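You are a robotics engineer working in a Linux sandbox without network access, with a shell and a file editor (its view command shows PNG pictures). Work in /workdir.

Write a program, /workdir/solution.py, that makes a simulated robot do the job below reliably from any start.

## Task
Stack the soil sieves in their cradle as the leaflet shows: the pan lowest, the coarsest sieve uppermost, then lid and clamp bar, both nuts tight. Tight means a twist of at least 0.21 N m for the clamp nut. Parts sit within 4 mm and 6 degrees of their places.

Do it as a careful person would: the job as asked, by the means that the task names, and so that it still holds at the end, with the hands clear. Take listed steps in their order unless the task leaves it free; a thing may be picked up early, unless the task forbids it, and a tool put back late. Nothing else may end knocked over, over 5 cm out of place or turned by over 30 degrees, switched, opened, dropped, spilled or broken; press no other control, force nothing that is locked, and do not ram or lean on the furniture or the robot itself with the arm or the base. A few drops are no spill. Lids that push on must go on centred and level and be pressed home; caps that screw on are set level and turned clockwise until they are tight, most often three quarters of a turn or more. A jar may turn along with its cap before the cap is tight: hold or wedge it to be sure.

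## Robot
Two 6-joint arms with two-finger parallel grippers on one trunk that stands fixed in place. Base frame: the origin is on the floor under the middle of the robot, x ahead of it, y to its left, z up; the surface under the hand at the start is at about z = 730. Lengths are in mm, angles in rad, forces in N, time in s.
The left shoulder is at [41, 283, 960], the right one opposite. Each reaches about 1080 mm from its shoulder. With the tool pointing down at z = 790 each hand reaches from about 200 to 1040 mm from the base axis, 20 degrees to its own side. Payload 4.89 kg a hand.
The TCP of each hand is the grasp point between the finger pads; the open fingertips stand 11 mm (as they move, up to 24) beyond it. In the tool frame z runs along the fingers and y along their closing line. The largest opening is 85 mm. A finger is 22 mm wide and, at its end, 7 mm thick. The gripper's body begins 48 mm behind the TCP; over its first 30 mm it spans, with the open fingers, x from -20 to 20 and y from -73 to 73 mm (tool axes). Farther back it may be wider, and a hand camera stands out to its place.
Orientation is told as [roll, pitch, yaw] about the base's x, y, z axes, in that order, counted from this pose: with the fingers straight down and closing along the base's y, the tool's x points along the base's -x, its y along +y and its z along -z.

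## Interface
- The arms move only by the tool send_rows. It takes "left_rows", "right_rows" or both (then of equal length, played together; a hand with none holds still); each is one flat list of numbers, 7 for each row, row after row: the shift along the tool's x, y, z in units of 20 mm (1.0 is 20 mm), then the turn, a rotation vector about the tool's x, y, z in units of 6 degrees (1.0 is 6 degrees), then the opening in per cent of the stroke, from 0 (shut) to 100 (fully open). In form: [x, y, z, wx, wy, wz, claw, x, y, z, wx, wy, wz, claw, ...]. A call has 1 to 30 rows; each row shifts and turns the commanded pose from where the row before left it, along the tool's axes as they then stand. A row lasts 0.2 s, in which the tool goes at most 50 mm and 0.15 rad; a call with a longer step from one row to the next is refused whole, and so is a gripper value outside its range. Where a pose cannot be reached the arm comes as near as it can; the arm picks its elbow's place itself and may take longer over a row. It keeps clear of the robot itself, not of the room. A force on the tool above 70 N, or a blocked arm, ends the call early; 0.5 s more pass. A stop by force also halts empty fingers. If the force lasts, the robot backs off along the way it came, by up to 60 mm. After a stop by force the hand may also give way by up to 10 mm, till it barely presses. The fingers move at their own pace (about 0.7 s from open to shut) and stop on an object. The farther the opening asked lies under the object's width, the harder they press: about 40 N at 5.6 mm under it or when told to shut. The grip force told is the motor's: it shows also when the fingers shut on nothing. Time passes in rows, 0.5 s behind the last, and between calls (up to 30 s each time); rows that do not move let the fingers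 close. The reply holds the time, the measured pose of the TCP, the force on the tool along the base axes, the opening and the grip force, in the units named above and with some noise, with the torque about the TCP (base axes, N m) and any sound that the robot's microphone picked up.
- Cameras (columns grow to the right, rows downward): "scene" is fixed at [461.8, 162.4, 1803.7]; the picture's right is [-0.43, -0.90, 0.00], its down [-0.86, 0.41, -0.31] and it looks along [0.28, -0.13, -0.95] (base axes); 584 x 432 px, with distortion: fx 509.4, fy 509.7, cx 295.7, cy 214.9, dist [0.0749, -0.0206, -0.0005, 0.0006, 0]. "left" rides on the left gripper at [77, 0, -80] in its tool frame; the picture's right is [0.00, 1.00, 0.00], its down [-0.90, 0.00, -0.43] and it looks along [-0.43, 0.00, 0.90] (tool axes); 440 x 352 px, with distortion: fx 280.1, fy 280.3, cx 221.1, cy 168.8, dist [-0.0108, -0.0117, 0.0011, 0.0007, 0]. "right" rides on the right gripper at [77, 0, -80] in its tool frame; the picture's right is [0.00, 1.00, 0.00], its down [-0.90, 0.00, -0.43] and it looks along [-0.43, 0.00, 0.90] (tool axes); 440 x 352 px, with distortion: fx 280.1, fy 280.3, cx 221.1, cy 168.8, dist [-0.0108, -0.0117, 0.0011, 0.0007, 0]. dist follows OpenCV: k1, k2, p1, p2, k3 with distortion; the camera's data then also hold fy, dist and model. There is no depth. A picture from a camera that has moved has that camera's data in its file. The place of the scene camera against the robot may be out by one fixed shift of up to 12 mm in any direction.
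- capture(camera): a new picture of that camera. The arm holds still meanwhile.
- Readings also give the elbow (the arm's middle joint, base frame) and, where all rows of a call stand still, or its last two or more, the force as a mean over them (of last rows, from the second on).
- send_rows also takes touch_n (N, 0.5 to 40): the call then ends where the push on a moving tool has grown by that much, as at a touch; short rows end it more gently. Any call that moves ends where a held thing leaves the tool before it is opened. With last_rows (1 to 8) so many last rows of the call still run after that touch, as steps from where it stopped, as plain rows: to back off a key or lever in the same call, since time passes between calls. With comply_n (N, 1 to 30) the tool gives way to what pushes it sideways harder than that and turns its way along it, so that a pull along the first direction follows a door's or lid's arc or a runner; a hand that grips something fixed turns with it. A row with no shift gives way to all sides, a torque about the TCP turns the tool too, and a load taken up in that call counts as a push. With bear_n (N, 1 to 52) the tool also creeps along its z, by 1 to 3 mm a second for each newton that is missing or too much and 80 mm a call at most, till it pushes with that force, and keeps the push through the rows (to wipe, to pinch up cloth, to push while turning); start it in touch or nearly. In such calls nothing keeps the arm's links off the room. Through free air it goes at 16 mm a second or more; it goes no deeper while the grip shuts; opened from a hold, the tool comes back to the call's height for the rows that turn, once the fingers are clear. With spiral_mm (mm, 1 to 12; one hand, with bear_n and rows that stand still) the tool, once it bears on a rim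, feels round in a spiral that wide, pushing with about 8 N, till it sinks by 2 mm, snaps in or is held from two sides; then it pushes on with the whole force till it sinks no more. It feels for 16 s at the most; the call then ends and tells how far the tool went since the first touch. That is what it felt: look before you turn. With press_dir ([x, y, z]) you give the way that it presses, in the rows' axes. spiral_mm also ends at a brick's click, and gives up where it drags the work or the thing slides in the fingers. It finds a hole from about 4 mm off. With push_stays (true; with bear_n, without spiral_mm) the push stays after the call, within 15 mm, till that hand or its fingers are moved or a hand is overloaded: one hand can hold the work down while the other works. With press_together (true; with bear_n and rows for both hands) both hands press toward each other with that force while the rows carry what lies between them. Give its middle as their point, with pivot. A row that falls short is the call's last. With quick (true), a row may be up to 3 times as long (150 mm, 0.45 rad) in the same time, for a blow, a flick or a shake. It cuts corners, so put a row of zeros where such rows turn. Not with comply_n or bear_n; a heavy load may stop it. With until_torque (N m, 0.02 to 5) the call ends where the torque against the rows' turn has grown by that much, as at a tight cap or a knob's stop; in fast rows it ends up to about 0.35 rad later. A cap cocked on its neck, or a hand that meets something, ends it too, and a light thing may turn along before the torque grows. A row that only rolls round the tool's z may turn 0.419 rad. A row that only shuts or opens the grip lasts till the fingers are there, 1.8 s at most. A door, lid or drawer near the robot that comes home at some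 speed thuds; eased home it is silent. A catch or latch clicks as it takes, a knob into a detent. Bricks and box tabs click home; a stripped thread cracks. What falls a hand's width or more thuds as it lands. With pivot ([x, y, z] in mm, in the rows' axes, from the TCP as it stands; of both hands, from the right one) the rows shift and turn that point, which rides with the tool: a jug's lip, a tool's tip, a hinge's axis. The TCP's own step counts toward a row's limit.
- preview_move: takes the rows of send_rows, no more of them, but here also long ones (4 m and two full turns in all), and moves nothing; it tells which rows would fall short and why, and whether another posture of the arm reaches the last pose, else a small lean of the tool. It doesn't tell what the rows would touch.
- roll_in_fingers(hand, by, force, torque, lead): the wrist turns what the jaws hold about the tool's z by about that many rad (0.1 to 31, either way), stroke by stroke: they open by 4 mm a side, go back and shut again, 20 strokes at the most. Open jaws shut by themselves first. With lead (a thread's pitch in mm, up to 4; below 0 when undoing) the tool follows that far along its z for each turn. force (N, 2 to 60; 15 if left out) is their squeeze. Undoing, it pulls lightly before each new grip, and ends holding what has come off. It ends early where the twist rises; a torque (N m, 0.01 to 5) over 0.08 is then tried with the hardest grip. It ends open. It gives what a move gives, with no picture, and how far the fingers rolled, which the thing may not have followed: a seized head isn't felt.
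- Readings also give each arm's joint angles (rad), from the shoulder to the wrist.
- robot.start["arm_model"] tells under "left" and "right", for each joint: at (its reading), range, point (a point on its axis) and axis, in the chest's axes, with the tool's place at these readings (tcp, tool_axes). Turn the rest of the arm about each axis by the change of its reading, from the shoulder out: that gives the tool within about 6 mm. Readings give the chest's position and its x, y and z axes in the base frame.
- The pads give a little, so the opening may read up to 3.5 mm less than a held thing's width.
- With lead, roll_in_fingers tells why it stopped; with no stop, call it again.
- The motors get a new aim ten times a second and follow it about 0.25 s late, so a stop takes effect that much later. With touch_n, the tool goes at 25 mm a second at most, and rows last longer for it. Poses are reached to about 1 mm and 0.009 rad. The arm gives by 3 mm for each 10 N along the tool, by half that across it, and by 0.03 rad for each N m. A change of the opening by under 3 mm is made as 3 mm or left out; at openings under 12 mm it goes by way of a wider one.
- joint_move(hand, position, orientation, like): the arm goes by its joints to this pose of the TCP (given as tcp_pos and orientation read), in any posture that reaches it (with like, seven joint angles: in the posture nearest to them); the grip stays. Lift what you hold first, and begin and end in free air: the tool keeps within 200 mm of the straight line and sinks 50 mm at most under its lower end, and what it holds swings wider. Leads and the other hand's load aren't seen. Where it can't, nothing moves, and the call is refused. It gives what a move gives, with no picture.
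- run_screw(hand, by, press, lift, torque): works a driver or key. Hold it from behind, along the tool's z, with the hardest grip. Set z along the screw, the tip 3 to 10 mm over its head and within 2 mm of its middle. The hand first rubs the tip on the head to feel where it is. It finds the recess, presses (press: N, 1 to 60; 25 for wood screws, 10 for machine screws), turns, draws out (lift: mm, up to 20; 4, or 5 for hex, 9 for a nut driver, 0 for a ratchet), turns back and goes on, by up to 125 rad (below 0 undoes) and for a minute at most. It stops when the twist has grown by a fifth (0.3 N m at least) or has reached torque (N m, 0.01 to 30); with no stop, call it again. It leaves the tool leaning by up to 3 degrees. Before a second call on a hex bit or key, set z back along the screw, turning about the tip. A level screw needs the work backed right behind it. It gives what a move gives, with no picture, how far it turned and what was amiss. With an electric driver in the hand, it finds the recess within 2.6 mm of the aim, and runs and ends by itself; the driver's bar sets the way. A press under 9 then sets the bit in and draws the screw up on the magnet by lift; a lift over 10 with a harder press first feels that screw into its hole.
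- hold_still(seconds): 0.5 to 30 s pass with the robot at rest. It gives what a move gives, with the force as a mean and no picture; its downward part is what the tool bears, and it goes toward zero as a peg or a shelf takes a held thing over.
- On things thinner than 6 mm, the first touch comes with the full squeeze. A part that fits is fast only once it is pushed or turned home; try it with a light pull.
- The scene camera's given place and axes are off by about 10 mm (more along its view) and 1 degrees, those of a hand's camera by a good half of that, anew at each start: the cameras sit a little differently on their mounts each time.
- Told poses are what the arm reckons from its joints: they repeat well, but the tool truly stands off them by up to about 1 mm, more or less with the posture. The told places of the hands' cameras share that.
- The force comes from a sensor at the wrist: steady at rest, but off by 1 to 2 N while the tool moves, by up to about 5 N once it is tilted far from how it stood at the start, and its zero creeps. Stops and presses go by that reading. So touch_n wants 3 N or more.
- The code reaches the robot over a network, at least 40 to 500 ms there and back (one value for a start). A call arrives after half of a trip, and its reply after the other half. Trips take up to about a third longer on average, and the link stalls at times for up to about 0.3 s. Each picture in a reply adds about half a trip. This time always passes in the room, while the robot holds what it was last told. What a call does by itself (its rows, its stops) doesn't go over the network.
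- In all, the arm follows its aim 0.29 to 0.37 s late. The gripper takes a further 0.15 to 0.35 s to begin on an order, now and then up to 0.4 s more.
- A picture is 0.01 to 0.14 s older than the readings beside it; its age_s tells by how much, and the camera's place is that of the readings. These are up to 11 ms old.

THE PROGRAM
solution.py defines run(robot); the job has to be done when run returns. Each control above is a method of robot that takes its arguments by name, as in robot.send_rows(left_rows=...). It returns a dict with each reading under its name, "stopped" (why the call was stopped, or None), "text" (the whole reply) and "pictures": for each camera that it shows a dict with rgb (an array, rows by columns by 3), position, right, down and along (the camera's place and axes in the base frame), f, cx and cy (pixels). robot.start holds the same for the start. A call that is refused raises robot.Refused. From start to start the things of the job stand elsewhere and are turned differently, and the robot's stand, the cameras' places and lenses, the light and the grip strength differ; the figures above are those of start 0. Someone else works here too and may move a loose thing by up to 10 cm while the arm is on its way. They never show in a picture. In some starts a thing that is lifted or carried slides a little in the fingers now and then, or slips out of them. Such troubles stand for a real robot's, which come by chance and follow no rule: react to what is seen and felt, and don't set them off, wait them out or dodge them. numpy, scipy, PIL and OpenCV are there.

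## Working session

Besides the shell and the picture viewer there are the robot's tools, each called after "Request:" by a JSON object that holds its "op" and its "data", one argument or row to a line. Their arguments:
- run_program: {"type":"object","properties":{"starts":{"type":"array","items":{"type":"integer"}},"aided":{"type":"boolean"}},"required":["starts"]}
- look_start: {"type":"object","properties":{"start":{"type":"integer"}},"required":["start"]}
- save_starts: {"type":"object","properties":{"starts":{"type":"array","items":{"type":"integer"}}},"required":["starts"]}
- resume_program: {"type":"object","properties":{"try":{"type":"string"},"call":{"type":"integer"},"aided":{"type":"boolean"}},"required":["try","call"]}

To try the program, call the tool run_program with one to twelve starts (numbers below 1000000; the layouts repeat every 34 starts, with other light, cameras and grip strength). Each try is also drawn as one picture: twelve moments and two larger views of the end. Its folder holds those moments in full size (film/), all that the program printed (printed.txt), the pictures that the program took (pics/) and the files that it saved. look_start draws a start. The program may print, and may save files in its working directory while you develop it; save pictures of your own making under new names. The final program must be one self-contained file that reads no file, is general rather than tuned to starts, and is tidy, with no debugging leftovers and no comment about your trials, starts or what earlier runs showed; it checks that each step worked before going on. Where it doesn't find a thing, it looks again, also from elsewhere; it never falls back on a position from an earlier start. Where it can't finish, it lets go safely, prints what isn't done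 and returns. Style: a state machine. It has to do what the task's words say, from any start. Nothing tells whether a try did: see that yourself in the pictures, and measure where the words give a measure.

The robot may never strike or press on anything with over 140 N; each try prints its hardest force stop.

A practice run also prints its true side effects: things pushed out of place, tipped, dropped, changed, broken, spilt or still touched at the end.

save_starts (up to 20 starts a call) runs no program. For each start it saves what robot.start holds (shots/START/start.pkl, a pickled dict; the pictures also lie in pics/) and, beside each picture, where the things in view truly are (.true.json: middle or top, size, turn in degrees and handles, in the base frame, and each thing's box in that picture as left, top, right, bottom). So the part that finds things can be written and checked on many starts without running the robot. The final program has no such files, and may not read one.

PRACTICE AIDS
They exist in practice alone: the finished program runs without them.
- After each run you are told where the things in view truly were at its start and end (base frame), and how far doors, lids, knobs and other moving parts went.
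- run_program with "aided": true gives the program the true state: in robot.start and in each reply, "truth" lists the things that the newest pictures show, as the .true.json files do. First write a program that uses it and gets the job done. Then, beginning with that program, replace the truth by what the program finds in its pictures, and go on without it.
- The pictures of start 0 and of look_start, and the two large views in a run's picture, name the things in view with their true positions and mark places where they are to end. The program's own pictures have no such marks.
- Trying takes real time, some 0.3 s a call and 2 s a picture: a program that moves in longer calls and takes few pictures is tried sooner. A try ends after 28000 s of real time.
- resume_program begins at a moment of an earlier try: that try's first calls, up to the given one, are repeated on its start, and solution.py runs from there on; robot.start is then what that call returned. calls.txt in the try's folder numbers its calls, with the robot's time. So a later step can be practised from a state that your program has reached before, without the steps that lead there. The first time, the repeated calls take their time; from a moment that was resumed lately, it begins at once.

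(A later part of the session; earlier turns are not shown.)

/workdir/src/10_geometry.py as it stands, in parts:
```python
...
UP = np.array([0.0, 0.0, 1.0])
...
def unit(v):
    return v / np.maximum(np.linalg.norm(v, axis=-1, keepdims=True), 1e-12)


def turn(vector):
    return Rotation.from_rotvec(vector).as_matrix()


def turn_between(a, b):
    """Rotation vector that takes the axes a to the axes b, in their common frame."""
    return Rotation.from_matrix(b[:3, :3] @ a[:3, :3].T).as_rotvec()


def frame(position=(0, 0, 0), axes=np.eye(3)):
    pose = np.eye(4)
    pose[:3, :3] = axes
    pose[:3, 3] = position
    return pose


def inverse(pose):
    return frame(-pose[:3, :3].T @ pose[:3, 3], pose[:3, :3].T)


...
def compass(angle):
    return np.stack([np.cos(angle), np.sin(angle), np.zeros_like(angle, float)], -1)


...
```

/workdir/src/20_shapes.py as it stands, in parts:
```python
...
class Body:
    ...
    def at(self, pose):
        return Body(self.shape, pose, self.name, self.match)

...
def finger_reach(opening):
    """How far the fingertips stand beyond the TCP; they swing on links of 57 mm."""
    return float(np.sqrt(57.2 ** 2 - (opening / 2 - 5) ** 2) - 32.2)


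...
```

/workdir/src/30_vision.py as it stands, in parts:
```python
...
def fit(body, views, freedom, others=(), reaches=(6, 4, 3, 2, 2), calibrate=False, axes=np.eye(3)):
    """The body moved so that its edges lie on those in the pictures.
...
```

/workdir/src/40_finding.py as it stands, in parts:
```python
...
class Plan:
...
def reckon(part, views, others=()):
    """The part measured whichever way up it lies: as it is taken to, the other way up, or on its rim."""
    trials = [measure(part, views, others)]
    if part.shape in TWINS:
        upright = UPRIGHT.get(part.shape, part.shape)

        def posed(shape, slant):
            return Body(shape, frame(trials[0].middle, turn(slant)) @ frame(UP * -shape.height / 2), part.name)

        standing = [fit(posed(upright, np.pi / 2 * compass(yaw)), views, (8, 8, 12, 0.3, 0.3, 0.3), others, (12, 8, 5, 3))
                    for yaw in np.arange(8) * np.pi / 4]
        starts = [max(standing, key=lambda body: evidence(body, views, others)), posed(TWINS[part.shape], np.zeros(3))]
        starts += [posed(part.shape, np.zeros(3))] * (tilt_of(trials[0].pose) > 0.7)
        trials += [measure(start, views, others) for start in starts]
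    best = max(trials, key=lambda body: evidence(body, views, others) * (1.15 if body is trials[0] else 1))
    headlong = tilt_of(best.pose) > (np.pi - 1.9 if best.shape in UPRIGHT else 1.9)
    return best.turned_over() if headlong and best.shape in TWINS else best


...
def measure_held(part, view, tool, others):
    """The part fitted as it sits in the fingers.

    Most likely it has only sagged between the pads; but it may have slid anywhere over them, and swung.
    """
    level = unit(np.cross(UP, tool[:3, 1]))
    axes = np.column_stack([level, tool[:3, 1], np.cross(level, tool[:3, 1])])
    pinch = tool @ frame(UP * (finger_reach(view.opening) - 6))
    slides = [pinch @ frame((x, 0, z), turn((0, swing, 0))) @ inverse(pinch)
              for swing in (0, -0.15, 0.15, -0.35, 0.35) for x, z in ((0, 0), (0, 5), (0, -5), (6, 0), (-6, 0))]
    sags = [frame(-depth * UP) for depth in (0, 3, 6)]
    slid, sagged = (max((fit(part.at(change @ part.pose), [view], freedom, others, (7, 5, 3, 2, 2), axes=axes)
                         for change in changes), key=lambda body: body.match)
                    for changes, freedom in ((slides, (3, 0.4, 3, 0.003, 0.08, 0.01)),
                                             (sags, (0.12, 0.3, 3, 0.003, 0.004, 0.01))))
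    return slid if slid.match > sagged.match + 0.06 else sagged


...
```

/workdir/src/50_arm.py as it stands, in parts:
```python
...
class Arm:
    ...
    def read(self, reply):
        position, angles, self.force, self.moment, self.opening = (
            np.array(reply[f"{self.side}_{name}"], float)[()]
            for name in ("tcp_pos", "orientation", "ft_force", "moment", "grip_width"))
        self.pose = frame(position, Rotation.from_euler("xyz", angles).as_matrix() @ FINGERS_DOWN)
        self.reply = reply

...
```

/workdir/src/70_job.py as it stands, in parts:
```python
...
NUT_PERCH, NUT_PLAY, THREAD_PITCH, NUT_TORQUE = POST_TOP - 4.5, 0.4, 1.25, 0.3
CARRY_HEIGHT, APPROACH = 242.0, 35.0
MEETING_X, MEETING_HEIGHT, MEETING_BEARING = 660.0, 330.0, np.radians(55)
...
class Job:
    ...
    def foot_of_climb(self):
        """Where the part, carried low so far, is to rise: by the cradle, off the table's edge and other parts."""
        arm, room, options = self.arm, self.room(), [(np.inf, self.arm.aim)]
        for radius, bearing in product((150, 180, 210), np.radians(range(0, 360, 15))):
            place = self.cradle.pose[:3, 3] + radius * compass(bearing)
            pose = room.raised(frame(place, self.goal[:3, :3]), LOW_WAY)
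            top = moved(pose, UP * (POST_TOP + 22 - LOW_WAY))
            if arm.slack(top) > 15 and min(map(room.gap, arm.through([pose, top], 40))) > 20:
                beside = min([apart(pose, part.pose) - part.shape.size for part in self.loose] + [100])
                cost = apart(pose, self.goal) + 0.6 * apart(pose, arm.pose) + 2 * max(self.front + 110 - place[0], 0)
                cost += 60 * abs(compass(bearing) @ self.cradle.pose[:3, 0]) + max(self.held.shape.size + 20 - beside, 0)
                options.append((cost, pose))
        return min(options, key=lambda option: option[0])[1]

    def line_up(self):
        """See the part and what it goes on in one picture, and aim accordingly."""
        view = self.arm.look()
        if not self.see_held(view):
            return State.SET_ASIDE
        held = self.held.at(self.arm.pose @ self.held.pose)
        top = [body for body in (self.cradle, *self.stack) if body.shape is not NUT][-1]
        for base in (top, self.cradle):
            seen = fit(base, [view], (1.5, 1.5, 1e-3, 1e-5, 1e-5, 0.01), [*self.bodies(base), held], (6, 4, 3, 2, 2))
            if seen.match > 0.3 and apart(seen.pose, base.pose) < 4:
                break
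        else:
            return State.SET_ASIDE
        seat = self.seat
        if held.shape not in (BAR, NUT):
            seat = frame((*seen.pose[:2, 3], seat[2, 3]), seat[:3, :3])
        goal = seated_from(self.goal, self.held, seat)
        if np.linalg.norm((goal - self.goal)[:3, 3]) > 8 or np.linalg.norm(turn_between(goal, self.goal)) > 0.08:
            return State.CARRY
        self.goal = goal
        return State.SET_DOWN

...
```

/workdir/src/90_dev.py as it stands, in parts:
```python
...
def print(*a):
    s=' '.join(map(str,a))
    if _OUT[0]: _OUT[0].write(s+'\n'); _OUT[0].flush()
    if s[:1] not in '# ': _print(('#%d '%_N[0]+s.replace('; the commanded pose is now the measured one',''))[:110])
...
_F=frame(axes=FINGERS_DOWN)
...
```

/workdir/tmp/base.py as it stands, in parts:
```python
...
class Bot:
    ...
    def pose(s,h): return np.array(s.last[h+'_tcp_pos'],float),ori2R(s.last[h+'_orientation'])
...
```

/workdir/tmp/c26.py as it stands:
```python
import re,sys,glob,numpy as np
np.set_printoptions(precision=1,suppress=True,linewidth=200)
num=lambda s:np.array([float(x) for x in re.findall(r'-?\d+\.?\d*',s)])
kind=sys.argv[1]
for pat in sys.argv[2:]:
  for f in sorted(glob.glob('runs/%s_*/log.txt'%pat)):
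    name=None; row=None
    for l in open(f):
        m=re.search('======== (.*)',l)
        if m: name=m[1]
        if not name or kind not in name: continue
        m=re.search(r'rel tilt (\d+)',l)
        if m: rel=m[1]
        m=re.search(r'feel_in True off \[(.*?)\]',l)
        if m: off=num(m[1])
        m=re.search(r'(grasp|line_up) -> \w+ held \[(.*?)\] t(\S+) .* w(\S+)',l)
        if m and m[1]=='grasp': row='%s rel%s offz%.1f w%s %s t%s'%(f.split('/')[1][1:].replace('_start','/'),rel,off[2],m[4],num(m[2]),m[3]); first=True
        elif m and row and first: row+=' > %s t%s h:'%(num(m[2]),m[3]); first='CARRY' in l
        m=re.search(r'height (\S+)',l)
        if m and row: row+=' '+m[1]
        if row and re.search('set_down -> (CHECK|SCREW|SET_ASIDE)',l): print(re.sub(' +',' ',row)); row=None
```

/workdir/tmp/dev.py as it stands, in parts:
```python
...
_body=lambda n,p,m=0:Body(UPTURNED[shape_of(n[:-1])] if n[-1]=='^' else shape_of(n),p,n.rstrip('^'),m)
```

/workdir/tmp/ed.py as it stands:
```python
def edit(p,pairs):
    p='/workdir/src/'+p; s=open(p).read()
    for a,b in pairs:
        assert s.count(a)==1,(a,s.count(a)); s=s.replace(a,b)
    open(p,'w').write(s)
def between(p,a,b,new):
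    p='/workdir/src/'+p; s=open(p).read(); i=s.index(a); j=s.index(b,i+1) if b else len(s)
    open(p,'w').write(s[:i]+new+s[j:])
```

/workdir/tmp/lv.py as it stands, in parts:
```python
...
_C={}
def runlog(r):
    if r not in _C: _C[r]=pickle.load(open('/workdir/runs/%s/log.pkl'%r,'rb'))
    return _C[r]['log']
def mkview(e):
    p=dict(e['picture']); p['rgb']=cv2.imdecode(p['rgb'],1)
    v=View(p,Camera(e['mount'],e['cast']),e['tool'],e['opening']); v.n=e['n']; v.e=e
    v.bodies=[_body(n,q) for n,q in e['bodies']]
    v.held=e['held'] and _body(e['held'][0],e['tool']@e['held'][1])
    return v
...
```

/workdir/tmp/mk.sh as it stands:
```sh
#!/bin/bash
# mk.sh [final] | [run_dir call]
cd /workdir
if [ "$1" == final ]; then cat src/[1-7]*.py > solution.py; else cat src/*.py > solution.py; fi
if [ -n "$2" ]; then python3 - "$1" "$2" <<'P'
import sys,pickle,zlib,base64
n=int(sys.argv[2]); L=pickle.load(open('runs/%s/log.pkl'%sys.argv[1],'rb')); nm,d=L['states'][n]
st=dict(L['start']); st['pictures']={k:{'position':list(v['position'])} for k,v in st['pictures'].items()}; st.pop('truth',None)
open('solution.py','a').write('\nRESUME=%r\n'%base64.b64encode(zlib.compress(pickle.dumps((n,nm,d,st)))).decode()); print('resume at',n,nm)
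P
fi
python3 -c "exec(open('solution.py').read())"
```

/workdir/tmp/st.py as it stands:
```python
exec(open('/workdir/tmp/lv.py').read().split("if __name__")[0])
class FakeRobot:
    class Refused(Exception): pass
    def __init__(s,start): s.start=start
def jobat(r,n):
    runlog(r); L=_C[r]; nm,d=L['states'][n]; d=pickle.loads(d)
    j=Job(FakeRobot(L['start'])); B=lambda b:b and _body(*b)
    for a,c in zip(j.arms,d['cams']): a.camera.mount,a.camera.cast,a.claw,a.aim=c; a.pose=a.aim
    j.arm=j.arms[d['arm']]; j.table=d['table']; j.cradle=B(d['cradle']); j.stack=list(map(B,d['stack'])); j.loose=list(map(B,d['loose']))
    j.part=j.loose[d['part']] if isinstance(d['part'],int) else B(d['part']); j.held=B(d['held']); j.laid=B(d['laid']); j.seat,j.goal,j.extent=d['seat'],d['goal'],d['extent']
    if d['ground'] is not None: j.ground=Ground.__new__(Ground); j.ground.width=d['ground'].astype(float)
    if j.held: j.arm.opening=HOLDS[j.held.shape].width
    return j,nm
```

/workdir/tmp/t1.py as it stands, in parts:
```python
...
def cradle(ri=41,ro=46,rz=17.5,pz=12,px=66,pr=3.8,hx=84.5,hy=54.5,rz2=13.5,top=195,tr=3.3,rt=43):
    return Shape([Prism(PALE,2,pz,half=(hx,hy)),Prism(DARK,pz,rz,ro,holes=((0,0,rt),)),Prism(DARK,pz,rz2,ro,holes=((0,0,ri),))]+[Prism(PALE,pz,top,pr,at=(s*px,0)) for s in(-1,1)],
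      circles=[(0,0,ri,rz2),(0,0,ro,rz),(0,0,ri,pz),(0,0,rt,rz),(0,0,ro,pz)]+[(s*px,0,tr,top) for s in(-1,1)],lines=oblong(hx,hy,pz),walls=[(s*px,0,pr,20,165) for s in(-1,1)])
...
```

```bash
cd /workdir && cat tmp/lv.py | head -50; cat > tmp/c27.py <<'EOF'
exec(open('/workdir/tmp/st.py').read())
import glob,sys
np.set_printoptions(precision=1,suppress=True,linewidth=200)
def both(part, view, tool, others):
    level = unit(np.cross(UP, tool[:3, 1]))
    axes = np.column_stack([level, tool[:3, 1], np.cross(level, tool[:3, 1])])
    pinch = tool @ frame(UP * (finger_reach(view.opening) - 6))
    slides = [pinch @ frame((x, 0, z), turn((0, swing, 0))) @ inverse(pinch)
              for swing in (0, -0.15, 0.15, -0.35, 0.35) for x, z in ((0, 0), (0, 5), (0, -5), (6, 0), (-6, 0))]
    sags = [frame(-depth * UP) for depth in (0, 3, 6)]
    return [max((fit(part.at(change @ part.pose), [view], freedom, others, (7, 5, 3, 2, 2), axes=axes)
                         for change in changes), key=lambda body: body.match)
                    for changes, freedom in ((slides, (3, 0.4, 3, 0.003, 0.08, 0.01)),
                                             (sags, (0.12, 0.3, 3, 0.003, 0.004, 0.01)))]
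if __name__=='__main__':
  for pat in sys.argv[1:]:
   for f in sorted(glob.glob('runs/%s/log.pkl'%pat)):
    r=f.split('/')[1]
    for e in runlog(r):
        if e['held'] and e['state'] in('grasp','line_up'):
            v=mkview(e); part=_body(e['held'][0],e['tool']@e['held'][1]); others=[_body(*b) for b in e['bodies']]
            a,b=both(part,v,e['tool'],others)
            if a.match>b.match+0.06:
                T=lambda q:_F@inverse(e['tool'])@q.pose
                d=a.middle-b.middle; ray=unit(b.middle-v.eye)
                print(r,e['n'],part.name[:6],e['state'][:4],'prior',T(part)[:3,3],'sag',T(b)[:3,3],'%.2f'%b.match,'slid',T(a)[:3,3],'%.2f'%a.match,'swing %.1f'%np.degrees(np.linalg.norm(turn_between(a.pose,b.pose))),'along %.1f perp %.1f'%(d@ray,np.linalg.norm(np.cross(d,ray))),flush=True)
    _C.clear()
EOF
(python3 tmp/c27.py '026_*' > tmp/o1.txt 2>&1 &  python3 tmp/c27.py '027_*' '019_*' > tmp/o2.txt 2>&1; wait); cat tmp/o1.txt tmp/o2.txt | sed 's/  */ /g'
```

```text
exec(open('/workdir/tmp/dev.py').read())
import time
_C={}
def runlog(r):
    if r not in _C: _C[r]=pickle.load(open('/workdir/runs/%s/log.pkl'%r,'rb'))
    return _C[r]['log']
def mkview(e):
    p=dict(e['picture']); p['rgb']=cv2.imdecode(p['rgb'],1)
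    v=View(p,Camera(e['mount'],e['cast']),e['tool'],e['opening']); v.n=e['n']; v.e=e
    v.bodies=[_body(n,q) for n,q in e['bodies']]
    v.held=e['held'] and _body(e['held'][0],e['tool']@e['held'][1])
    return v
def getview(r,n): return mkview(min(runlog(r),key=lambda e:abs(e['n']-n)))
if __name__=='__main__' and sys.argv[0].endswith('lv.py'):
    ims=[]; raw='raw' in sys.argv; a=[x for x in sys.argv[1:] if x!='raw']
    for x in a:
        if '_' in x: r=x; continue
        v=getview(r,int(x)); B=[] if raw else [v.held] if v.held else []
        ims.append(label(draw(v,B,2,v.bodies,crop=False,size=600),'%s #%d %s'%(r,v.n,v.e['state'])))
    sheet(ims,cols=min(3,len(ims)))
Traceback (most recent call last):
 File "/workdir/tmp/c27.py", line 26, in <module>
 print(r,e['n'],part.name[:6],e['state'][:4],'prior',T(part)[:3,3],'sag',T(b)[:3,3],'%.2f'%b.match,'slid',T(a)[:3,3],'%.2f'%a.match,'swing %.1f'%np.degrees(np.linalg.norm(turn_between(a.pose,b.pose))),'along %.1f perp %.1f'%(d@ray,np.linalg.norm(np.cross(d,ray))),flush=True)
 ~^^^^^^
 File "/workdir/tmp/c27.py", line 24, in <lambda>
 T=lambda q:_F@inverse(e['tool'])@q.pose
 ^^
NameError: name '_F' is not defined. Did you mean: '_C'?
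Traceback (most recent call last):
 File "/workdir/tmp/c27.py", line 26, in <module>
 print(r,e['n'],part.name[:6],e['state'][:4],'prior',T(part)[:3,3],'sag',T(b)[:3,3],'%.2f'%b.match,'slid',T(a)[:3,3],'%.2f'%a.match,'swing %.1f'%np.degrees(np.linalg.norm(turn_between(a.pose,b.pose))),'along %.1f perp %.1f'%(d@ray,np.linalg.norm(np.cross(d,ray))),flush=True)
 ~^^^^^^
 File "/workdir/tmp/c27.py", line 24, in <lambda>
 T=lambda q:_F@inverse(e['tool'])@q.pose
 ^^
NameError: name '_F' is not defined. Did you mean: '_C'?
```

```bash
cd /workdir && sed -i 's/^import glob,sys/import glob,sys; _F=frame(axes=FINGERS_DOWN)/' tmp/c27.py && (OMP_NUM_THREADS=1 python3 tmp/c27.py '026_*' > tmp/o1.txt 2>&1 &  OMP_NUM_THREADS=1 python3 tmp/c27.py '027_*' '019_start1*' > tmp/o2.txt 2>&1; wait); cat tmp/o1.txt tmp/o2.txt | sed 's/  */ /g; s/_start/\//'
```

```text
026/0 424 bar gras prior [ 0.4 0. -25.2] sag [ 0.4 -0.3 -25.1] 0.67 slid [ -0.5 -0.4 -24.6] 0.75 swing 0.2 along -0.9 perp 0.5
026/11 441 lid line prior [ 0.2 0.2 -38.9] sag [ 0.1 0.2 -42. ] 0.65 slid [ -1.6 0.2 -41. ] 0.87 swing 2.5 along -1.4 perp 0.2
026/13 362 lid line prior [ 0.2 -0.5 -38.9] sag [ 0.1 -0.5 -39. ] 0.73 slid [ -0.4 -0.4 -37.6] 0.83 swing 0.8 along -1.5 perp 0.2
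026/13 402 bar line prior [ 0.3 -0.1 -24.2] sag [ 0.3 -0. -23.2] 0.75 slid [ 0.9 -0.3 -23.4] 0.87 swing 2.9 along 0.3 perp 0.3
026/13 446 nut line prior [ 0.1 -0.1 -29. ] sag [ 0.1 -0.4 -29.6] 0.82 slid [ -2. -0.6 -27.5] 0.89 swing 2.4 along -2.7 perp 0.3
026/13 535 nut gras prior [ -0. -0. -30.] sag [ -0.1 -0.4 -30.1] 0.86 slid [ -1.7 -0.5 -28.2] 0.93 swing 1.2 along -2.4 perp 0.2
026/17 252 red si gras prior [ 0.4 -0. -23.8] sag [ 0.3 -0.1 -24.3] 0.87 slid [ -0.4 -0.1 -23.8] 0.94 swing 0.2 along -0.8 perp 0.2
026/17 450 bar line prior [ -0.2 0.1 -25. ] sag [ -0.2 0.1 -25.2] 0.71 slid [ -1.1 0.1 -25.2] 0.78 swing 0.6 along -0.6 perp 0.9
026/19 187 pan line prior [ -0.3 0.2 -22.1] sag [ -0.2 0.4 -24.2] 0.58 slid [ -0.8 0.5 -22.3] 0.69 swing 0.0 along -1.9 perp 0.8
026/19 483 bar gras prior [ -0.6 0. -24.5] sag [ -0.5 -0.2 -24.8] 0.68 slid [ -1.2 -0.3 -24.5] 0.77 swing 0.1 along -0.7 perp 0.3
026/20 436 bar gras prior [ 0.2 0. -24.9] sag [ 0.2 0.1 -24.5] 0.65 slid [ -0.9 0.2 -23.4] 0.82 swing 2.6 along -1.7 perp 0.3
026/22 92 pan line prior [ -0.1 -0. -22.6] sag [ -0.1 -0.2 -24.3] 0.46 slid [ -0.6 0.1 -22.2] 0.56 swing 0.4 along -1.9 perp 0.9
026/22 364 lid line prior [ 0. 0.2 -38.9] sag [ -0. 0. -38.9] 0.68 slid [ -1.3 -0.3 -37.7] 0.86 swing 1.3 along -1.5 perp 0.4
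026/22 396 bar gras prior [ 0.3 0. -25.6] sag [ 0.3 -0.1 -25.8] 0.71 slid [ -0.2 -0.1 -25.9] 0.77 swing 0.5 along -0.3 perp 0.5
027/36 328 orange gras prior [ 0.3 -0. -23.4] sag [ 0.3 0.1 -24.2] 0.77 slid [ -0.6 0.1 -23.5] 0.83 swing 0.4 along -1.0 perp 0.1
027/36 410 lid line prior [ -0.1 0.1 -39.5] sag [ -0.2 0. -39.8] 0.81 slid [ -0.8 0. -39.5] 0.87 swing 0.7 along -0.6 perp 0.1
027/40 457 bar gras prior [ -0.1 -0. -25.1] sag [ -0. 0.1 -24.4] 0.73 slid [ -1.3 0.1 -22.7] 0.85 swing 2.8 along -2.3 perp 0.2
027/43 462 lid line prior [ 0.1 0.4 -38.6] sag [ 0.1 0.2 -38.5] 0.79 slid [ -0.1 0.1 -37.2] 0.87 swing 1.1 along -1.3 perp 0.4
027/43 492 bar gras prior [ -0.5 0. -24.4] sag [ -0.3 0. -26.5] 0.68 slid [ -1. 0. -23.8] 0.77 swing 1.6 along -2.6 perp 1.1
027/44 428 lid line prior [ 0.1 0.2 -38.3] sag [ 0.1 0.1 -38.7] 0.78 slid [ -0.2 0.2 -38.2] 0.84 swing 0.3 along -0.6 perp 0.0
027/44 458 bar gras prior [ 0.1 0. -23.9] sag [ 0.1 0.1 -24.6] 0.76 slid [ 0.5 0.2 -23.4] 0.84 swing 2.6 along -0.8 perp 0.9
027/46 358 lid gras prior [ -0.6 -0. -39.3] sag [ -0.6 0.3 -39.6] 0.66 slid [ -1.6 0.6 -38.7] 0.78 swing 1.4 along -1.1 perp 0.3
027/46 399 bar gras prior [ 0.4 -0. -24.6] sag [ 0.4 -0. -24.6] 0.67 slid [ -1.1 0. -24.1] 0.75 swing 0.5 along -1.4 perp 0.9
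027/46 437 nut gras prior [ 0.9 -0. -28.9] sag [ 0.9 0.1 -28.9] 0.75 slid [ -0.6 0.3 -26. ] 0.89 swing 1.5 along -3.3 perp 0.4
027/46 444 nut line prior [ -0.6 0.3 -26. ] sag [ -0.6 0.5 -25.8] 0.88 slid [ -0.1 0.5 -27.1] 0.94 swing 1.6 along 1.4 perp 0.3
027/46 510 nut gras prior [ 0.7 -0. -29.7] sag [ -0.6 -0. -28. ] 0.42 slid [ -0.8 0.6 -27.2] 0.77 swing 3.5 along -0.5 perp 0.9
027/51 492 bar gras prior [ -0. -0. -25.] sag [ -0. 0.2 -25.3] 0.73 slid [ -0.4 0.1 -24.5] 0.81 swing 3.0 along -1.0 perp 0.0
019/1 399 lid line prior [ 0. 0.1 -38.7] sag [ -0. 0.1 -38.7] 0.73 slid [ -0.6 -0. -37.7] 0.84 swing 0.2 along -1.2 perp 0.1
019/1 438 bar line prior [ 0.4 -0.3 -24.5] sag [ 0.4 -0.4 -24.3] 0.69 slid [ 1.2 -0.5 -24.7] 0.76 swing 1.0 along 0.9 perp 0.5
019/12 86 pan line prior [ -0.2 -0.2 -22.3] sag [ -0.1 -0.1 -23.9] 0.58 slid [ -0.2 -0.3 -22.7] 0.65 swing 0.5 along -1.0 perp 0.7
019/12 409 bar gras prior [ -0.6 -0. -24.9] sag [ -0.6 -0.4 -25. ] 0.68 slid [ -1.6 -0.4 -24.8] 0.77 swing 0.6 along -0.7 perp 0.7
019/12 446 nut gras prior [ 0.7 0. -29.2] sag [ 0.7 -0.1 -29.2] 0.80 slid [ -0.4 -0.1 -26.9] 0.89 swing 1.7 along -2.6 perp 0.4
019/12 456 nut line prior [ -0.4 -0.1 -27.4] sag [ -0.4 -0.1 -27. ] 0.80 slid [ -0.5 -0.1 -28.6] 0.95 swing 4.5 along 1.6 perp 0.6
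019/12 503 nut line prior [ 0.5 0.1 -28.4] sag [ 0.5 0.1 -27.6] 0.84 slid [ -1. 0. -27.4] 0.94 swing 4.4 along -0.7 perp 0.6
019/15 133 pan line prior [ -0.9 0.2 -22.4] sag [ -0.9 0. -22.7] 0.28 slid [ -3.5 0.4 -32.9] 0.38 swing 19.3 along 8.9 perp 6.4
019/15 431 bar gras prior [ 0.3 0. -27.1] sag [ 0.3 -0.3 -27. ] 0.73 slid [ 0.6 -0.1 -25.4] 0.85 swing 2.8 along -1.3 perp 1.0
019/15 464 bar gras prior [ 0.2 -0. -25.2] sag [ 0.1 0.1 -25.9] 0.77 slid [ 0.2 -0.1 -24.4] 0.84 swing 2.6 along -1.3 perp 0.8
019/16 400 lid line prior [ 0.4 -0. -38.7] sag [ 0.3 -0.2 -39.1] 0.76 slid [ -0.4 -0.3 -38.1] 0.83 swing 0.3 along -1.2 perp 0.2
019/16 435 bar gras prior [ 0.3 -0. -25.6] sag [ 0.3 -0.1 -25.8] 0.72 slid [ -0.2 0.1 -24.3] 0.81 swing 2.7 along -1.7 perp 0.4
019/18 534 bar gras prior [ -0.1 0. -24.9] sag [ -0.1 -0.4 -24.9] 0.69 slid [ 0.6 -0.2 -23.7] 0.78 swing 4.1 along -0.8 perp 0.9
019/18 563 bar gras prior [ -0.5 -0. -24.5] sag [ -0.5 -0.3 -24.3] 0.66 slid [ -0. -0.2 -23.1] 0.76 swing 4.0 along -0.9 perp 0.8
```

```bash
cd /workdir && python3 tmp/c26.py lid 026 027; python3 tmp/c26.py bar 026 027
```

```text
26/0 rel0 offz-0.2 w17.8 [ -0.4 0.2 -38.2] t0.0 > [ -0.4 0.2 -37.9] t0.0 h: 0.2
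26/11 rel0 offz0.2 w17.6 [ 0.2 0.2 -38.9] t0.0 > [ -1.6 0.2 -41. ] t2.5 h: -0.2
26/13 rel0 offz-0.0 w17.9 [ 0.2 -0.5 -38.9] t0.1 > [ -0.4 -0.4 -37.6] t0.8 h: 1.0
26/17 rel0 offz-0.3 w18.0 [ 0.6 0.1 -38.1] t0.1 > [ 0.6 0.3 -38.2] t0.1 h: 0.1
26/19 rel0 offz0.2 w18.0 [ 0.2 0.2 -39.8] t0.3 > [ 0.2 0.4 -39.4] t0.4 h: 0.3
26/2 rel0 offz0.2 w17.7 [ -0.4 0.2 -38.6] t0.1 > [ -0.4 0.3 -37.9] t0.1 h: 0.6
26/20 rel0 offz0.2 w17.6 [ 0.1 0.3 -38.6] t0.2 > [ 0.1 0.1 -37.9] t0.2 h: 0.6
26/22 rel0 offz-0.2 w17.7 [ 0. 0.2 -38.9] t0.0 > [ -1.3 -0.3 -37.7] t1.2 h: 0.6
26/4 rel0 offz0.7 w18.0 [ 0. -0. -39.8] t0.1 > [ -0.5 -0.2 -38.7] t0.7 h: 1.0
26/7 rel0 offz-0.0 w18.1 [ 0.4 0. -38.9] t0.3 > [ -1. -0.1 -37.5] t0.3 h: 0.9
26/8 rel0 offz-0.3 w17.6 [ -0.1 0.2 -38.9] t0.0 > [ -0.2 0. -38.5] t0.0 h: 0.0
26/9 rel0 offz0.5 w17.6 [ 0.5 0.2 -38.8] t0.0 > [ 0.4 0.2 -39.4] t0.1 h: -0.4
27/35 rel0 offz0.6 w18.1 [ 0.2 0.2 -39.3] t6.4 > [ 3.3 0.3 -36. ] t30.1 h: > [ 3.3 0.2 -36. ] t30.1 h: 9.8 7.6 7.4 8.2 6.5 7.1 6.1 8.0
27/35 rel0 offz0.2 w18.1 [ 0. 0.6 -37.9] t0.5 > [ 0.1 0.7 -38.1] t0.5 h: 0.5
27/36 rel0 offz0.6 w17.5 [ -0.1 0.1 -39.5] t0.0 > [ -0.8 0. -39.5] t0.6 h: -0.6
27/39 rel0 offz1.2 w17.6 [ -0.5 0. -40. ] t0.2 > [ -0.5 -0.1 -40. ] t0.2 h: 0.0
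27/4 rel0 offz-0.3 w18.0 [ -0.2 0.1 -39.6] t0.1 > [ -0.2 -0.1 -38.6] t0.1 h: -0.5
27/40 rel0 offz-0.4 w18.0 [ -0.3 0.2 -38.8] t0.3 > [ -0.4 0.1 -38.2] t0.3 h: 0.0
27/41 rel0 offz1.0 w17.9 [ -0.5 0.1 -40.2] t0.1 > [ -0.6 0. -39.5] t0.1 h: 0.2
27/43 rel0 offz0.4 w17.6 [ 0.1 0.4 -38.6] t0.1 > [ -0.1 0.1 -37.2] t1.0 h: 1.7
27/44 rel0 offz-0.5 w17.7 [ -0.4 0.3 -37.9] t0.0 > [ -0.4 0.3 -37.3] t0.0 h: 0.4
27/44 rel0 offz-0.0 w17.7 [ 0.1 0.2 -38.3] t0.2 > [ -0.2 0.2 -38.2] t0.2 h: 0.6
27/46 rel0 offz0.4 w17.9 [ -1.6 0.6 -38.7] t1.4 > [ -1.6 0.3 -38.5] t1.4 h: 0.4
27/51 rel0 offz0.7 w18.0 [ 0.3 0. -38.7] t0.3 > [ 0.3 0. -40.5] t0.3 h: -1.6
27/53 rel0 offz0.6 w18.0 [ 0.3 0.2 -39.1] t0.2 > [ 0.3 0. -39.3] t0.2 h: -0.4
26/0 rel0 offz0.5 w33.9 [ -0.5 -0.4 -24.6] t0.6 > [ -0.5 -0.4 -28.6] t0.6 h: 0.2
26/11 rel0 offz-0.1 w34.0 [ -0. -0.1 -24.6] t0.1 > [ 0. -0.1 -24.3] t0.1 h: 0.6
26/13 rel0 offz-0.1 w33.8 [ 0.3 -0.1 -24.2] t0.1 > [ 0.9 -0.3 -23.4] t3.1 h: 2.5 1.6
26/17 rel0 offz0.4 w33.9 [ -0.2 0.1 -25. ] t0.0 > [ -1.1 0.1 -25.2] t0.5 h: -0.2
26/19 rel0 offz-0.3 w34.1 [ -1.2 -0.3 -24.5] t0.2 > [ -1.2 0.1 -24.1] t0.2 h: 0.1
26/2 rel0 offz0.4 w34.0 [ -0.3 0.1 -24.4] t0.2 > [ -0.2 0.3 -24. ] t0.2 h: 0.6
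26/20 rel0 offz0.2 w34.0 [ -0.9 0.2 -23.4] t2.7 > [ -0.9 -0.1 -23.4] t2.6 h: 2.7 2.2 24.4 -0.9
26/22 rel0 offz0.6 w34.4 [ -0.2 -0.1 -25.9] t0.5 > [ -0.2 -0.1 -24.7] t0.5 h: 1.0
26/4 rel0 offz-0.4 w34.0 [ -0.4 0.1 -22.3] t2.8 > [ -0.4 0.3 -22.4] t2.8 h: 2.4 1.4
26/7 rel0 offz-0.0 w34.0 [ -0.5 -0. -24.6] t0.0 > [ -0.5 -0. -24.8] t0.1 h: -0.4
26/8 rel30 offz-0.1 w34.0 [ -3.4 0.2 -28.8] t30.0 > [ -3.4 0.3 -28.8] t30.0 h: -0.2
26/9 rel0 offz-0.2 w33.9 [ -0.1 -0.2 -24.5] t0.3 > [ -0. -0.3 -24.1] t0.2 h: -0.3
27/35 rel0 offz0.2 w34.0 [ 0.6 0.4 -23.3] t4.3 > [ 1.1 0.6 -23.1] t2.9 h: 0.7
27/36 rel0 offz0.5 w33.8 [ -0.5 -0. -25.2] t0.1 > [ -0.5 -0.4 -25.3] t0.2 h: -0.4
27/39 rel5 offz-0.2 w33.9 [ -1.4 -0.2 -23.7] t5.0 > [ -1.4 0. -23.6] t5.1 h: 0.3
27/4 rel0 offz-0.3 w34.0 [ -0.3 -0.2 -24.9] t0.1 > [ -0.3 -0. -27.9] t0.1 h: 0.1
27/40 rel0 offz0.3 w34.1 [ -1.3 0.1 -22.7] t3.0 > [ -1.3 0. -22.5] t2.9 h: 26.6 24.7 24.9 25.6 2.0
27/41 rel0 offz3.4 w33.8 [ 0.7 0.1 -27.4] t2.6 > [ 0.7 0.2 -27.1] t2.6 h: 1.0
27/43 rel0 offz-0.4 w34.0 [ -1. 0. -23.8] t1.5 > [ -1. 0. -28.1] t1.6 h: 1.0
27/44 rel0 offz-0.8 w33.9 [ 0.5 0.2 -23.4] t2.4 > [ 0.7 0.2 -27.1] t2.4 h: 2.0
27/46 rel5 offz-0.1 w33.9 [ -1.1 0. -24.1] t4.2 > [ -1. -0.1 -24. ] t4.3 h: 0.2
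27/51 rel0 offz0.3 w34.1 [ -0.4 0.1 -24.5] t2.9 > [ -0.3 0. -25.3] t2.9 h: 0.8
27/53 rel0 offz-0.2 w34.0 [ -0.2 -0.2 -24.8] t0.7 > [ -0.2 -0.2 -24.2] t0.7 h: -0.0
```

```bash
cd /workdir && cat > tmp/e7.py <<'EOF'
exec(open('/workdir/tmp/ed.py').read())
edit('src/40_finding.py',[
("""    Most likely it has only sagged between the pads; but it may have slid anywhere over them, and swung.
""","""    Most likely it has only sagged between the pads; but it may have slid anywhere over them, and swung.
    One picture tells little of slight swings, or of slight shifts along the line of sight.
"""),
("""    return slid if slid.match > sagged.match + 0.06 else sagged
""","""    shift, swing = slid.middle - sagged.middle, np.linalg.norm(turn_between(slid.pose, sagged.pose))
    across = np.cross(shift, unit(sagged.middle - view.eye))
    slight = np.linalg.norm(shift) < 3.5 and np.linalg.norm(across) < 1.3 and swing < 0.085
    return slid if slid.match > sagged.match + (0.25 if slight else 0.06) else sagged
"""),
("""        standing = [fit(posed(upright, np.pi / 2 * compass(yaw)), views, (8, 8, 12, 0.3, 0.3, 0.3), others, (12, 8, 5, 3))
                    for yaw in np.arange(8) * np.pi / 4]
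""","""        standing = [fit(posed(upright, slant), views, (8, 8, 12, 0.3, 0.3, 0.3), others, (12, 8, 5, 3))
                    for slant in np.pi / 2 * compass(np.arange(8) * np.pi / 4)]
""")])
edit('src/70_job.py',[
("""            seat = frame((*seen.pose[:2, 3], seat[2, 3]), seat[:3, :3])
""","""            inward = (seat - base.pose)[:2, 3]      # the play between the parts is used to keep the stack straight
            inward = unit(inward) * min(np.linalg.norm(inward), NESTING_PLAY)
            seat = frame((*seen.pose[:2, 3] + inward, seat[2, 3]), seat[:3, :3])
"""),
("CARRY_HEIGHT, APPROACH = 242.0, 35.0","CARRY_HEIGHT, APPROACH, NESTING_PLAY = 242.0, 35.0, 1.0"),
("""                cost += 60 * abs(compass(bearing) @ self.cradle.pose[:3, 0]) + max(self.held.shape.size + 20 - beside, 0)
                options.append((cost, pose))
""","""                cost += 60 * abs(compass(bearing) @ self.cradle.pose[:3, 0])
                options.append((cost + max(self.held.shape.size + 20 - beside, 0), pose))
""")])
EOF
python3 tmp/e7.py && tmp/mk.sh && awk 'length>120{print FILENAME": "FNR": "length}' src/[1-7]*.py
```

```text
Traceback (most recent call last):
  File "/workdir/tmp/e7.py", line 2, in <module>
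    edit('src/40_finding.py',[
    ~~~~^^^^^^^^^^^^^^^^^^^^^^
    ("""    Most likely it has only sagged between the pads; but it may have slid anywhere over them, and swung.
    ^^^^^^^^^^^^^^^^^^^^^^^^^^^^^^^^^^^^^^^^^^^^^^^^^^^^^^^^^^^^^^^^^^^^^^^^^^^^^^^^^^^^^^^^^^^^^^^^^^^^^^^^^^^^
    ...<12 lines>...
                        for slant in np.pi / 2 * compass(np.arange(8) * np.pi / 4)]
                        ^^^^^^^^^^^^^^^^^^^^^^^^^^^^^^^^^^^^^^^^^^^^^^^^^^^^^^^^^^^
    """)])
    ^^^^^^
  File "<string>", line 2, in edit
FileNotFoundError: [Errno 2] No such file or directory: '/workdir/src/src/40_finding.py'
```

Request:
{"op": "run_program", "data": {
  "starts": [35,37,46,40]
}}

```text
start 35: the program ran to its end; ended at 1521 s after 679 calls; force stops 0; side effects: none; picture: runs/028_start35/film.png
truly, at the start (base frame, mm): sieve cradle middle [860.0, -37.0, 827.0], turned 51.0 degrees; sieve pan middle [838.0, 368.0, 748.0], turned -110.0 degrees; yellow soil sieve middle [678.0, -309.0, 752.0], turned -163.0 degrees; blue soil sieve middle [810.0, 132.0, 752.0], turned -95.0 degrees; red soil sieve middle [850.0, -426.0, 752.0], turned 137.0 degrees; green soil sieve middle [679.0, 278.0, 752.0], turned -147.0 degrees; orange soil sieve middle [829.0, -274.0, 752.0], turned -103.0 degrees; purple soil sieve middle [698.0, 137.0, 752.0], turned 68.0 degrees; sieve lid middle [665.0, -431.0, 752.0], turned -45.0 degrees; clamp bar middle [911.0, 179.0, 750.0], turned -79.0 degrees; clamp nut middle [967.0, -316.0, 741.0], turned 13.0 degrees; clamp nut middle [951.0, -232.0, 746.0], turned -73.0 degrees; clamp board middle [804.0, -330.0, 734.0], turned -95.0 degrees; sieve board middle [807.0, 244.0, 737.0], turned -94.0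 degrees
truly, at the end (base frame, mm): sieve cradle middle [782.0, -54.0, 827.0], turned 30.0 degrees; sieve pan middle [782.0, -55.0, 753.0], turned -144.0 degrees; yellow soil sieve middle [781.0, -55.0, 772.0], turned -178.0 degrees; blue soil sieve middle [781.0, -54.0, 794.0], turned -100.0 degrees; red soil sieve middle [781.0, -54.0, 816.0], turned 121.0 degrees; green soil sieve middle [781.0, -53.0, 837.0], turned -167.0 degrees; orange soil sieve middle [781.0, -53.0, 859.0], turned -113.0 degrees; purple soil sieve middle [781.0, -53.0, 881.0], turned 72.0 degrees; sieve lid middle [782.0, -54.0, 904.0], turned -10.0 degrees; clamp bar middle [782.0, -54.0, 906.0], turned 30.0 degrees; clamp nut middle [839.0, -22.0, 920.0], turned 105.0 degrees; clamp nut middle [724.0, -87.0, 920.0], turned 50.0 degrees; clamp board middle [804.0, -330.0, 734.0], turned -95.0 degrees
#679 done: the sieves are stacked and clamped

start 37: the program ran to its end; ended at 1339 s after 586 calls; force stops 0; side effects: none; picture: runs/028_start37/film.png
truly, at the start (base frame, mm): sieve cradle middle [763.0, -48.0, 827.0], turned 139.0 degrees; sieve pan middle [820.0, 274.0, 749.0], turned -94.0 degrees; yellow soil sieve middle [723.0, -240.0, 751.0], turned 147.0 degrees; blue soil sieve middle [811.0, 159.0, 752.0], turned -108.0 degrees; red soil sieve middle [908.0, -477.0, 752.0], turned 92.0 degrees; green soil sieve middle [675.0, 331.0, 752.0], turned -125.0 degrees; orange soil sieve middle [929.0, -232.0, 750.0], turned 95.0 degrees; purple soil sieve middle [683.0, 155.0, 752.0], turned -75.0 degrees; sieve lid middle [688.0, -429.0, 752.0], turned 94.0 degrees; clamp bar middle [913.0, 302.0, 747.0], turned -86.0 degrees; clamp nut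 middle [911.0, -360.0, 746.0], turned -75.0 degrees; clamp nut middle [830.0, -322.0, 746.0], turned -93.0 degrees; sieve board middle [795.0, 218.0, 737.0], turned -94.0 degrees; clamp board middle [814.0, -364.0, 734.0], turned -89.0 degrees
truly, at the end (base frame, mm): sieve cradle middle [763.0, -48.0, 827.0], turned 139.0 degrees; sieve pan middle [763.0, -48.0, 753.0], turned -95.0 degrees; yellow soil sieve middle [762.0, -48.0, 772.0], turned 140.0 degrees; blue soil sieve middle [762.0, -48.0, 794.0], turned -90.0 degrees; red soil sieve middle [762.0, -48.0, 816.0], turned 116.0 degrees; green soil sieve middle [762.0, -48.0, 837.0], turned -125.0 degrees; orange soil sieve middle [761.0, -48.0, 859.0], turned 104.0 degrees; purple soil sieve middle [761.0, -48.0, 881.0], turned -87.0 degrees; sieve lid middle [761.0, -48.0, 904.0], turned 113.0 degrees; clamp bar middle [763.0, -49.0, 906.0], turned -41.0 degrees; clamp nut middle [713.0, -5.0, 920.0], turned 48.0 degrees; clamp nut middle [813.0, -91.0, 920.0], turned 52.0 degrees; clamp board middle [814.0, -364.0, 734.0], turned -89.0 degrees
#586 done: the sieves are stacked and clamped

start 46: the program ran to its end; ended at 1611 s after 628 calls; force stops 0; side effects: none; picture: runs/028_start46/film.png
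truly, at the start (base frame, mm): sieve cradle middle [743.0, -51.0, 827.0], turned 100.0 degrees; sieve pan middle [814.0, 371.0, 749.0], turned -86.0 degrees; yellow soil sieve middle [678.0, -242.0, 752.0], turned 76.0 degrees; blue soil sieve middle [751.0, 217.0, 752.0], turned 94.0 degrees; red soil sieve middle [833.0, -347.0, 752.0], turned -86.0 degrees; green soil sieve middle [691.0, 407.0, 752.0], turned -99.0 degrees; orange soil sieve middle [835.0, -231.0, 752.0], turned -99.0 degrees; purple soil sieve middle [646.0, 249.0, 751.0], turned -90.0 degrees; sieve lid middle [718.0, -345.0, 752.0], turned -91.0 degrees; clamp bar middle [957.0, 323.0, 743.0], turned -156.0 degrees; clamp nut middle [916.0, -218.0, 746.0], turned -158.0 degrees; clamp nut middle [916.0, -419.0, 742.0], turned -30.0 degrees; clamp board middle [814.0, -288.0, 734.0], turned -91.0 degrees; sieve board middle [798.0, 312.0, 737.0], turned -86.0 degrees
truly, at the end (base frame, mm): sieve cradle middle [743.0, -51.0, 827.0], turned 100.0 degrees; sieve pan middle [743.0, -51.0, 753.0], turned -116.0 degrees; yellow soil sieve middle [743.0, -50.0, 772.0], turned 127.0 degrees; blue soil sieve middle [742.0, -50.0, 794.0], turned 64.0 degrees; red soil sieve middle [742.0, -50.0, 816.0], turned -36.0 degrees; green soil sieve middle [741.0, -50.0, 837.0], turned -144.0 degrees; orange soil sieve middle [741.0, -50.0, 859.0], turned -41.0 degrees; purple soil sieve middle [741.0, -51.0, 881.0], turned -131.0 degrees; sieve lid middle [741.0, -51.0, 904.0], turned -36.0 degrees; clamp bar middle [742.0, -51.0, 906.0], turned 100.0 degrees; clamp nut middle [754.0, -116.0, 920.0], turned -14.0 degrees; clamp nut middle [731.0, 14.0, 920.0], turned -175.0 degrees; sieve board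 middle [798.0, 312.0, 737.0], turned -86.0 degrees; clamp board middle [814.0, -288.0, 734.0], turned -91.0 degrees
#628 done: the sieves are stacked and clamped

start 40: the program ran to its end; ended at 1579 s after 654 calls; force stops 0; side effects: none; picture: runs/028_start40/film.png
truly, at the start (base frame, mm): sieve cradle middle [877.0, -58.0, 827.0], turned -125.0 degrees; sieve pan middle [805.0, 370.0, 749.0], turned -83.0 degrees; yellow soil sieve middle [643.0, -218.0, 751.0], turned 130.0 degrees; blue soil sieve middle [833.0, 266.0, 752.0], turned -2.0 degrees; red soil sieve middle [843.0, -426.0, 751.0], turned 127.0 degrees; green soil sieve middle [687.0, 379.0, 752.0], turned 129.0 degrees; orange soil sieve middle [820.0, -242.0, 752.0], turned -98.0 degrees; purple soil sieve middle [671.0, 178.0, 752.0], turned -164.0 degrees; sieve lid middle [694.0, -397.0, 752.0], turned 50.0 degrees; clamp bar middle [909.0, 385.0, 750.0], turned 104.0 degrees; clamp nut middle [961.0, -204.0, 741.0], turned -72.0 degrees; clamp nut middle [933.0, -396.0, 746.0], turned -155.0 degrees; clamp board middle [800.0, -300.0, 734.0], turned -90.0 degrees; sieve board middle [792.0, 310.0, 737.0], turned -83.0 degrees
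truly, at the end (base frame, mm): sieve cradle middle [780.0, -53.0, 827.0], turned -161.0 degrees; sieve pan middle [780.0, -53.0, 753.0], turned -94.0 degrees; yellow soil sieve middle [780.0, -54.0, 772.0], turned -171.0 degrees; blue soil sieve middle [780.0, -53.0, 794.0], turned -28.0 degrees; red soil sieve middle [780.0, -53.0, 816.0], turned 116.0 degrees; green soil sieve middle [780.0, -54.0, 837.0], turned 88.0 degrees; orange soil sieve middle [780.0, -54.0, 859.0], turned -39.0 degrees; purple soil sieve middle [780.0, -53.0, 881.0], turned -169.0 degrees; sieve lid middle [780.0, -53.0, 904.0], turned 84.0 degrees; clamp bar middle [780.0, -52.0, 906.0], turned -161.0 degrees; clamp nut middle [843.0, -32.0, 920.0], turned 47.0 degrees; clamp nut middle [718.0, -74.0, 920.0], turned -8.0 degrees; sieve board middle [792.0, 310.0, 737.0], turned -83.0 degrees; clamp board middle [800.0, -300.0, 734.0], turned -90.0 degrees
#654 done: the sieves are stacked and clamped
```

```bash
cd /workdir && cat tmp/ed.py && sed -i "s#edit('src/#edit('#" tmp/e7.py && python3 tmp/e7.py && tmp/mk.sh && grep -n "NESTING_PLAY\|slight = " solution.py; awk 'length>120{print FILENAME": "FNR": "length}' src/[1-7]*.py; python3 tmp/c25.py 028 | head -4; python3 tmp/c26.py lid 028;  python3 tmp/c26.py nut 028; python3 tmp/c26.py bar 028; ls -la runs/028*/log.pkl
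```

```text
def edit(p,pairs):
    p='/workdir/src/'+p; s=open(p).read()
    for a,b in pairs:
        assert s.count(a)==1,(a,s.count(a)); s=s.replace(a,b)
    open(p,'w').write(s)
def between(p,a,b,new):
    p='/workdir/src/'+p; s=open(p).read(); i=s.index(a); j=s.index(b,i+1) if b else len(s)
    open(p,'w').write(s[:i]+new+s[j:])
766:    slight = np.linalg.norm(shift) < 3.5 and np.linalg.norm(across) < 1.3 and swing < 0.085
1166:CARRY_HEIGHT, APPROACH, NESTING_PLAY = 242.0, 35.0, 1.0
1689:            inward = unit(inward) * min(np.linalg.norm(inward), NESTING_PLAY)
028_start35 miss 0 [0.5  1.08 1.04 0.81 1.3  2.1  1.53 1.3 ] bar [0.6 0.6]
028_start37 miss 0 [0.   0.63 1.4  1.2  1.1  1.51 2.12 1.91] bar [0.2 0.3]
028_start40 miss 2 [0.81 0.95 0.32 0.63 0.82 0.85 0.81 0.8 ] bar [ 0.9 -0.2]
028_start46 miss 5 [0.5  0.41 0.86 1.51 2.06 2.53 2.79 2.92] bar [-0.6  0.6]
28/35 rel0 offz0.4 w18.1 [ 1.4 0.4 -38.5] t8.5 > [ 0.8 0.2 -38.1] t2.4 h: > [ 0.8 0.1 -38.1] t2.3 h: 0.7
28/37 rel0 offz-0.6 w17.5 [ 0.4 0.3 -38.5] t0.2 > [ 0.4 0.2 -37.9] t0.2 h: 0.1
28/40 rel0 offz0.7 w18.0 [ 0.2 0.2 -40.1] t0.2 > [ 0.1 0.1 -39.7] t0.2 h: -0.5
28/46 rel0 offz-0.1 w17.9 [ 0.3 0.5 -38.7] t0.1 > [ 0.3 0.2 -38.9] t0.1 h: -0.4
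28/35 rel0 offz-0.2 w29.3 [ -0.1 0. -28.5] t0.4 > [ -0.1 0.1 -28.2] t0.4 h: 0.7
28/35 rel30 offz-0.2 w29.6 [ -5.4 0.1 -28.5] t29.8 > [ -5.1 0.1 -28.1] t29.8 h: -0.5
28/37 rel0 offz0.3 w30.1 [ 0.1 0.3 -29.7] t0.1 > [ 0.1 0.1 -29.3] t0.1 h: 0.3
28/37 rel0 offz0.2 w29.0 [ 0. -0. -29.5] t0.5 > [ 0. -0.2 -28.9] t0.5 h: 0.6
28/40 rel30 offz0.2 w29.1 [ -6. 0.1 -28.2] t31.1 > [ -5.9 0.1 -28. ] t31.2 h: 0.2
28/40 rel0 offz0.9 w29.4 [ -0.7 0. -29.2] t0.1 > [ -0.7 -0.1 -29.7] t0.1 h: -0.2
28/46 rel0 offz-0.1 w29.6 [ -0.2 0.2 -26.2] t2.3 > [ 0.3 0.3 -27.7] t0.4 h: 5.1 5.0 4.5 5.7 1.3
28/46 rel0 offz0.5 w30.1 [ 0.4 0.2 -30.1] t0.1 > [ -1. 0.3 -27.8] t2.7 h: 3.4 1.7
28/35 rel0 offz-0.5 w34.0 [ -0.2 0. -23.4] t0.2 > [ -0.2 0.4 -23. ] t0.2 h: 1.1
28/37 rel0 offz0.7 w33.9 [ 0.4 0.1 -26. ] t0.7 > [ 0.4 0. -27. ] t0.7 h: -2.2
28/40 rel0 offz0.6 w34.4 [ -1.2 0.2 -23.2] t3.3 > [ -1.2 0.3 -23. ] t3.3 h: 4.0 2.2 1.8
28/46 rel5 offz1.0 w33.9 [ -0.3 -0. -25.3] t5.2 > [ -0.3 -0.3 -25.5] t5.1 h: -0.3
-rw-r--r-- 1 agent agent 36882450 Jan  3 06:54 runs/028_start35/log.pkl
-rw-r--r-- 1 agent agent 31297156 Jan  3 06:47 runs/028_start37/log.pkl
-rw-r--r-- 1 agent agent 34374934 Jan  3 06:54 runs/028_start40/log.pkl
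-rw-r--r-- 1 agent agent 31882710 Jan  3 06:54 runs/028_start46/log.pkl
```

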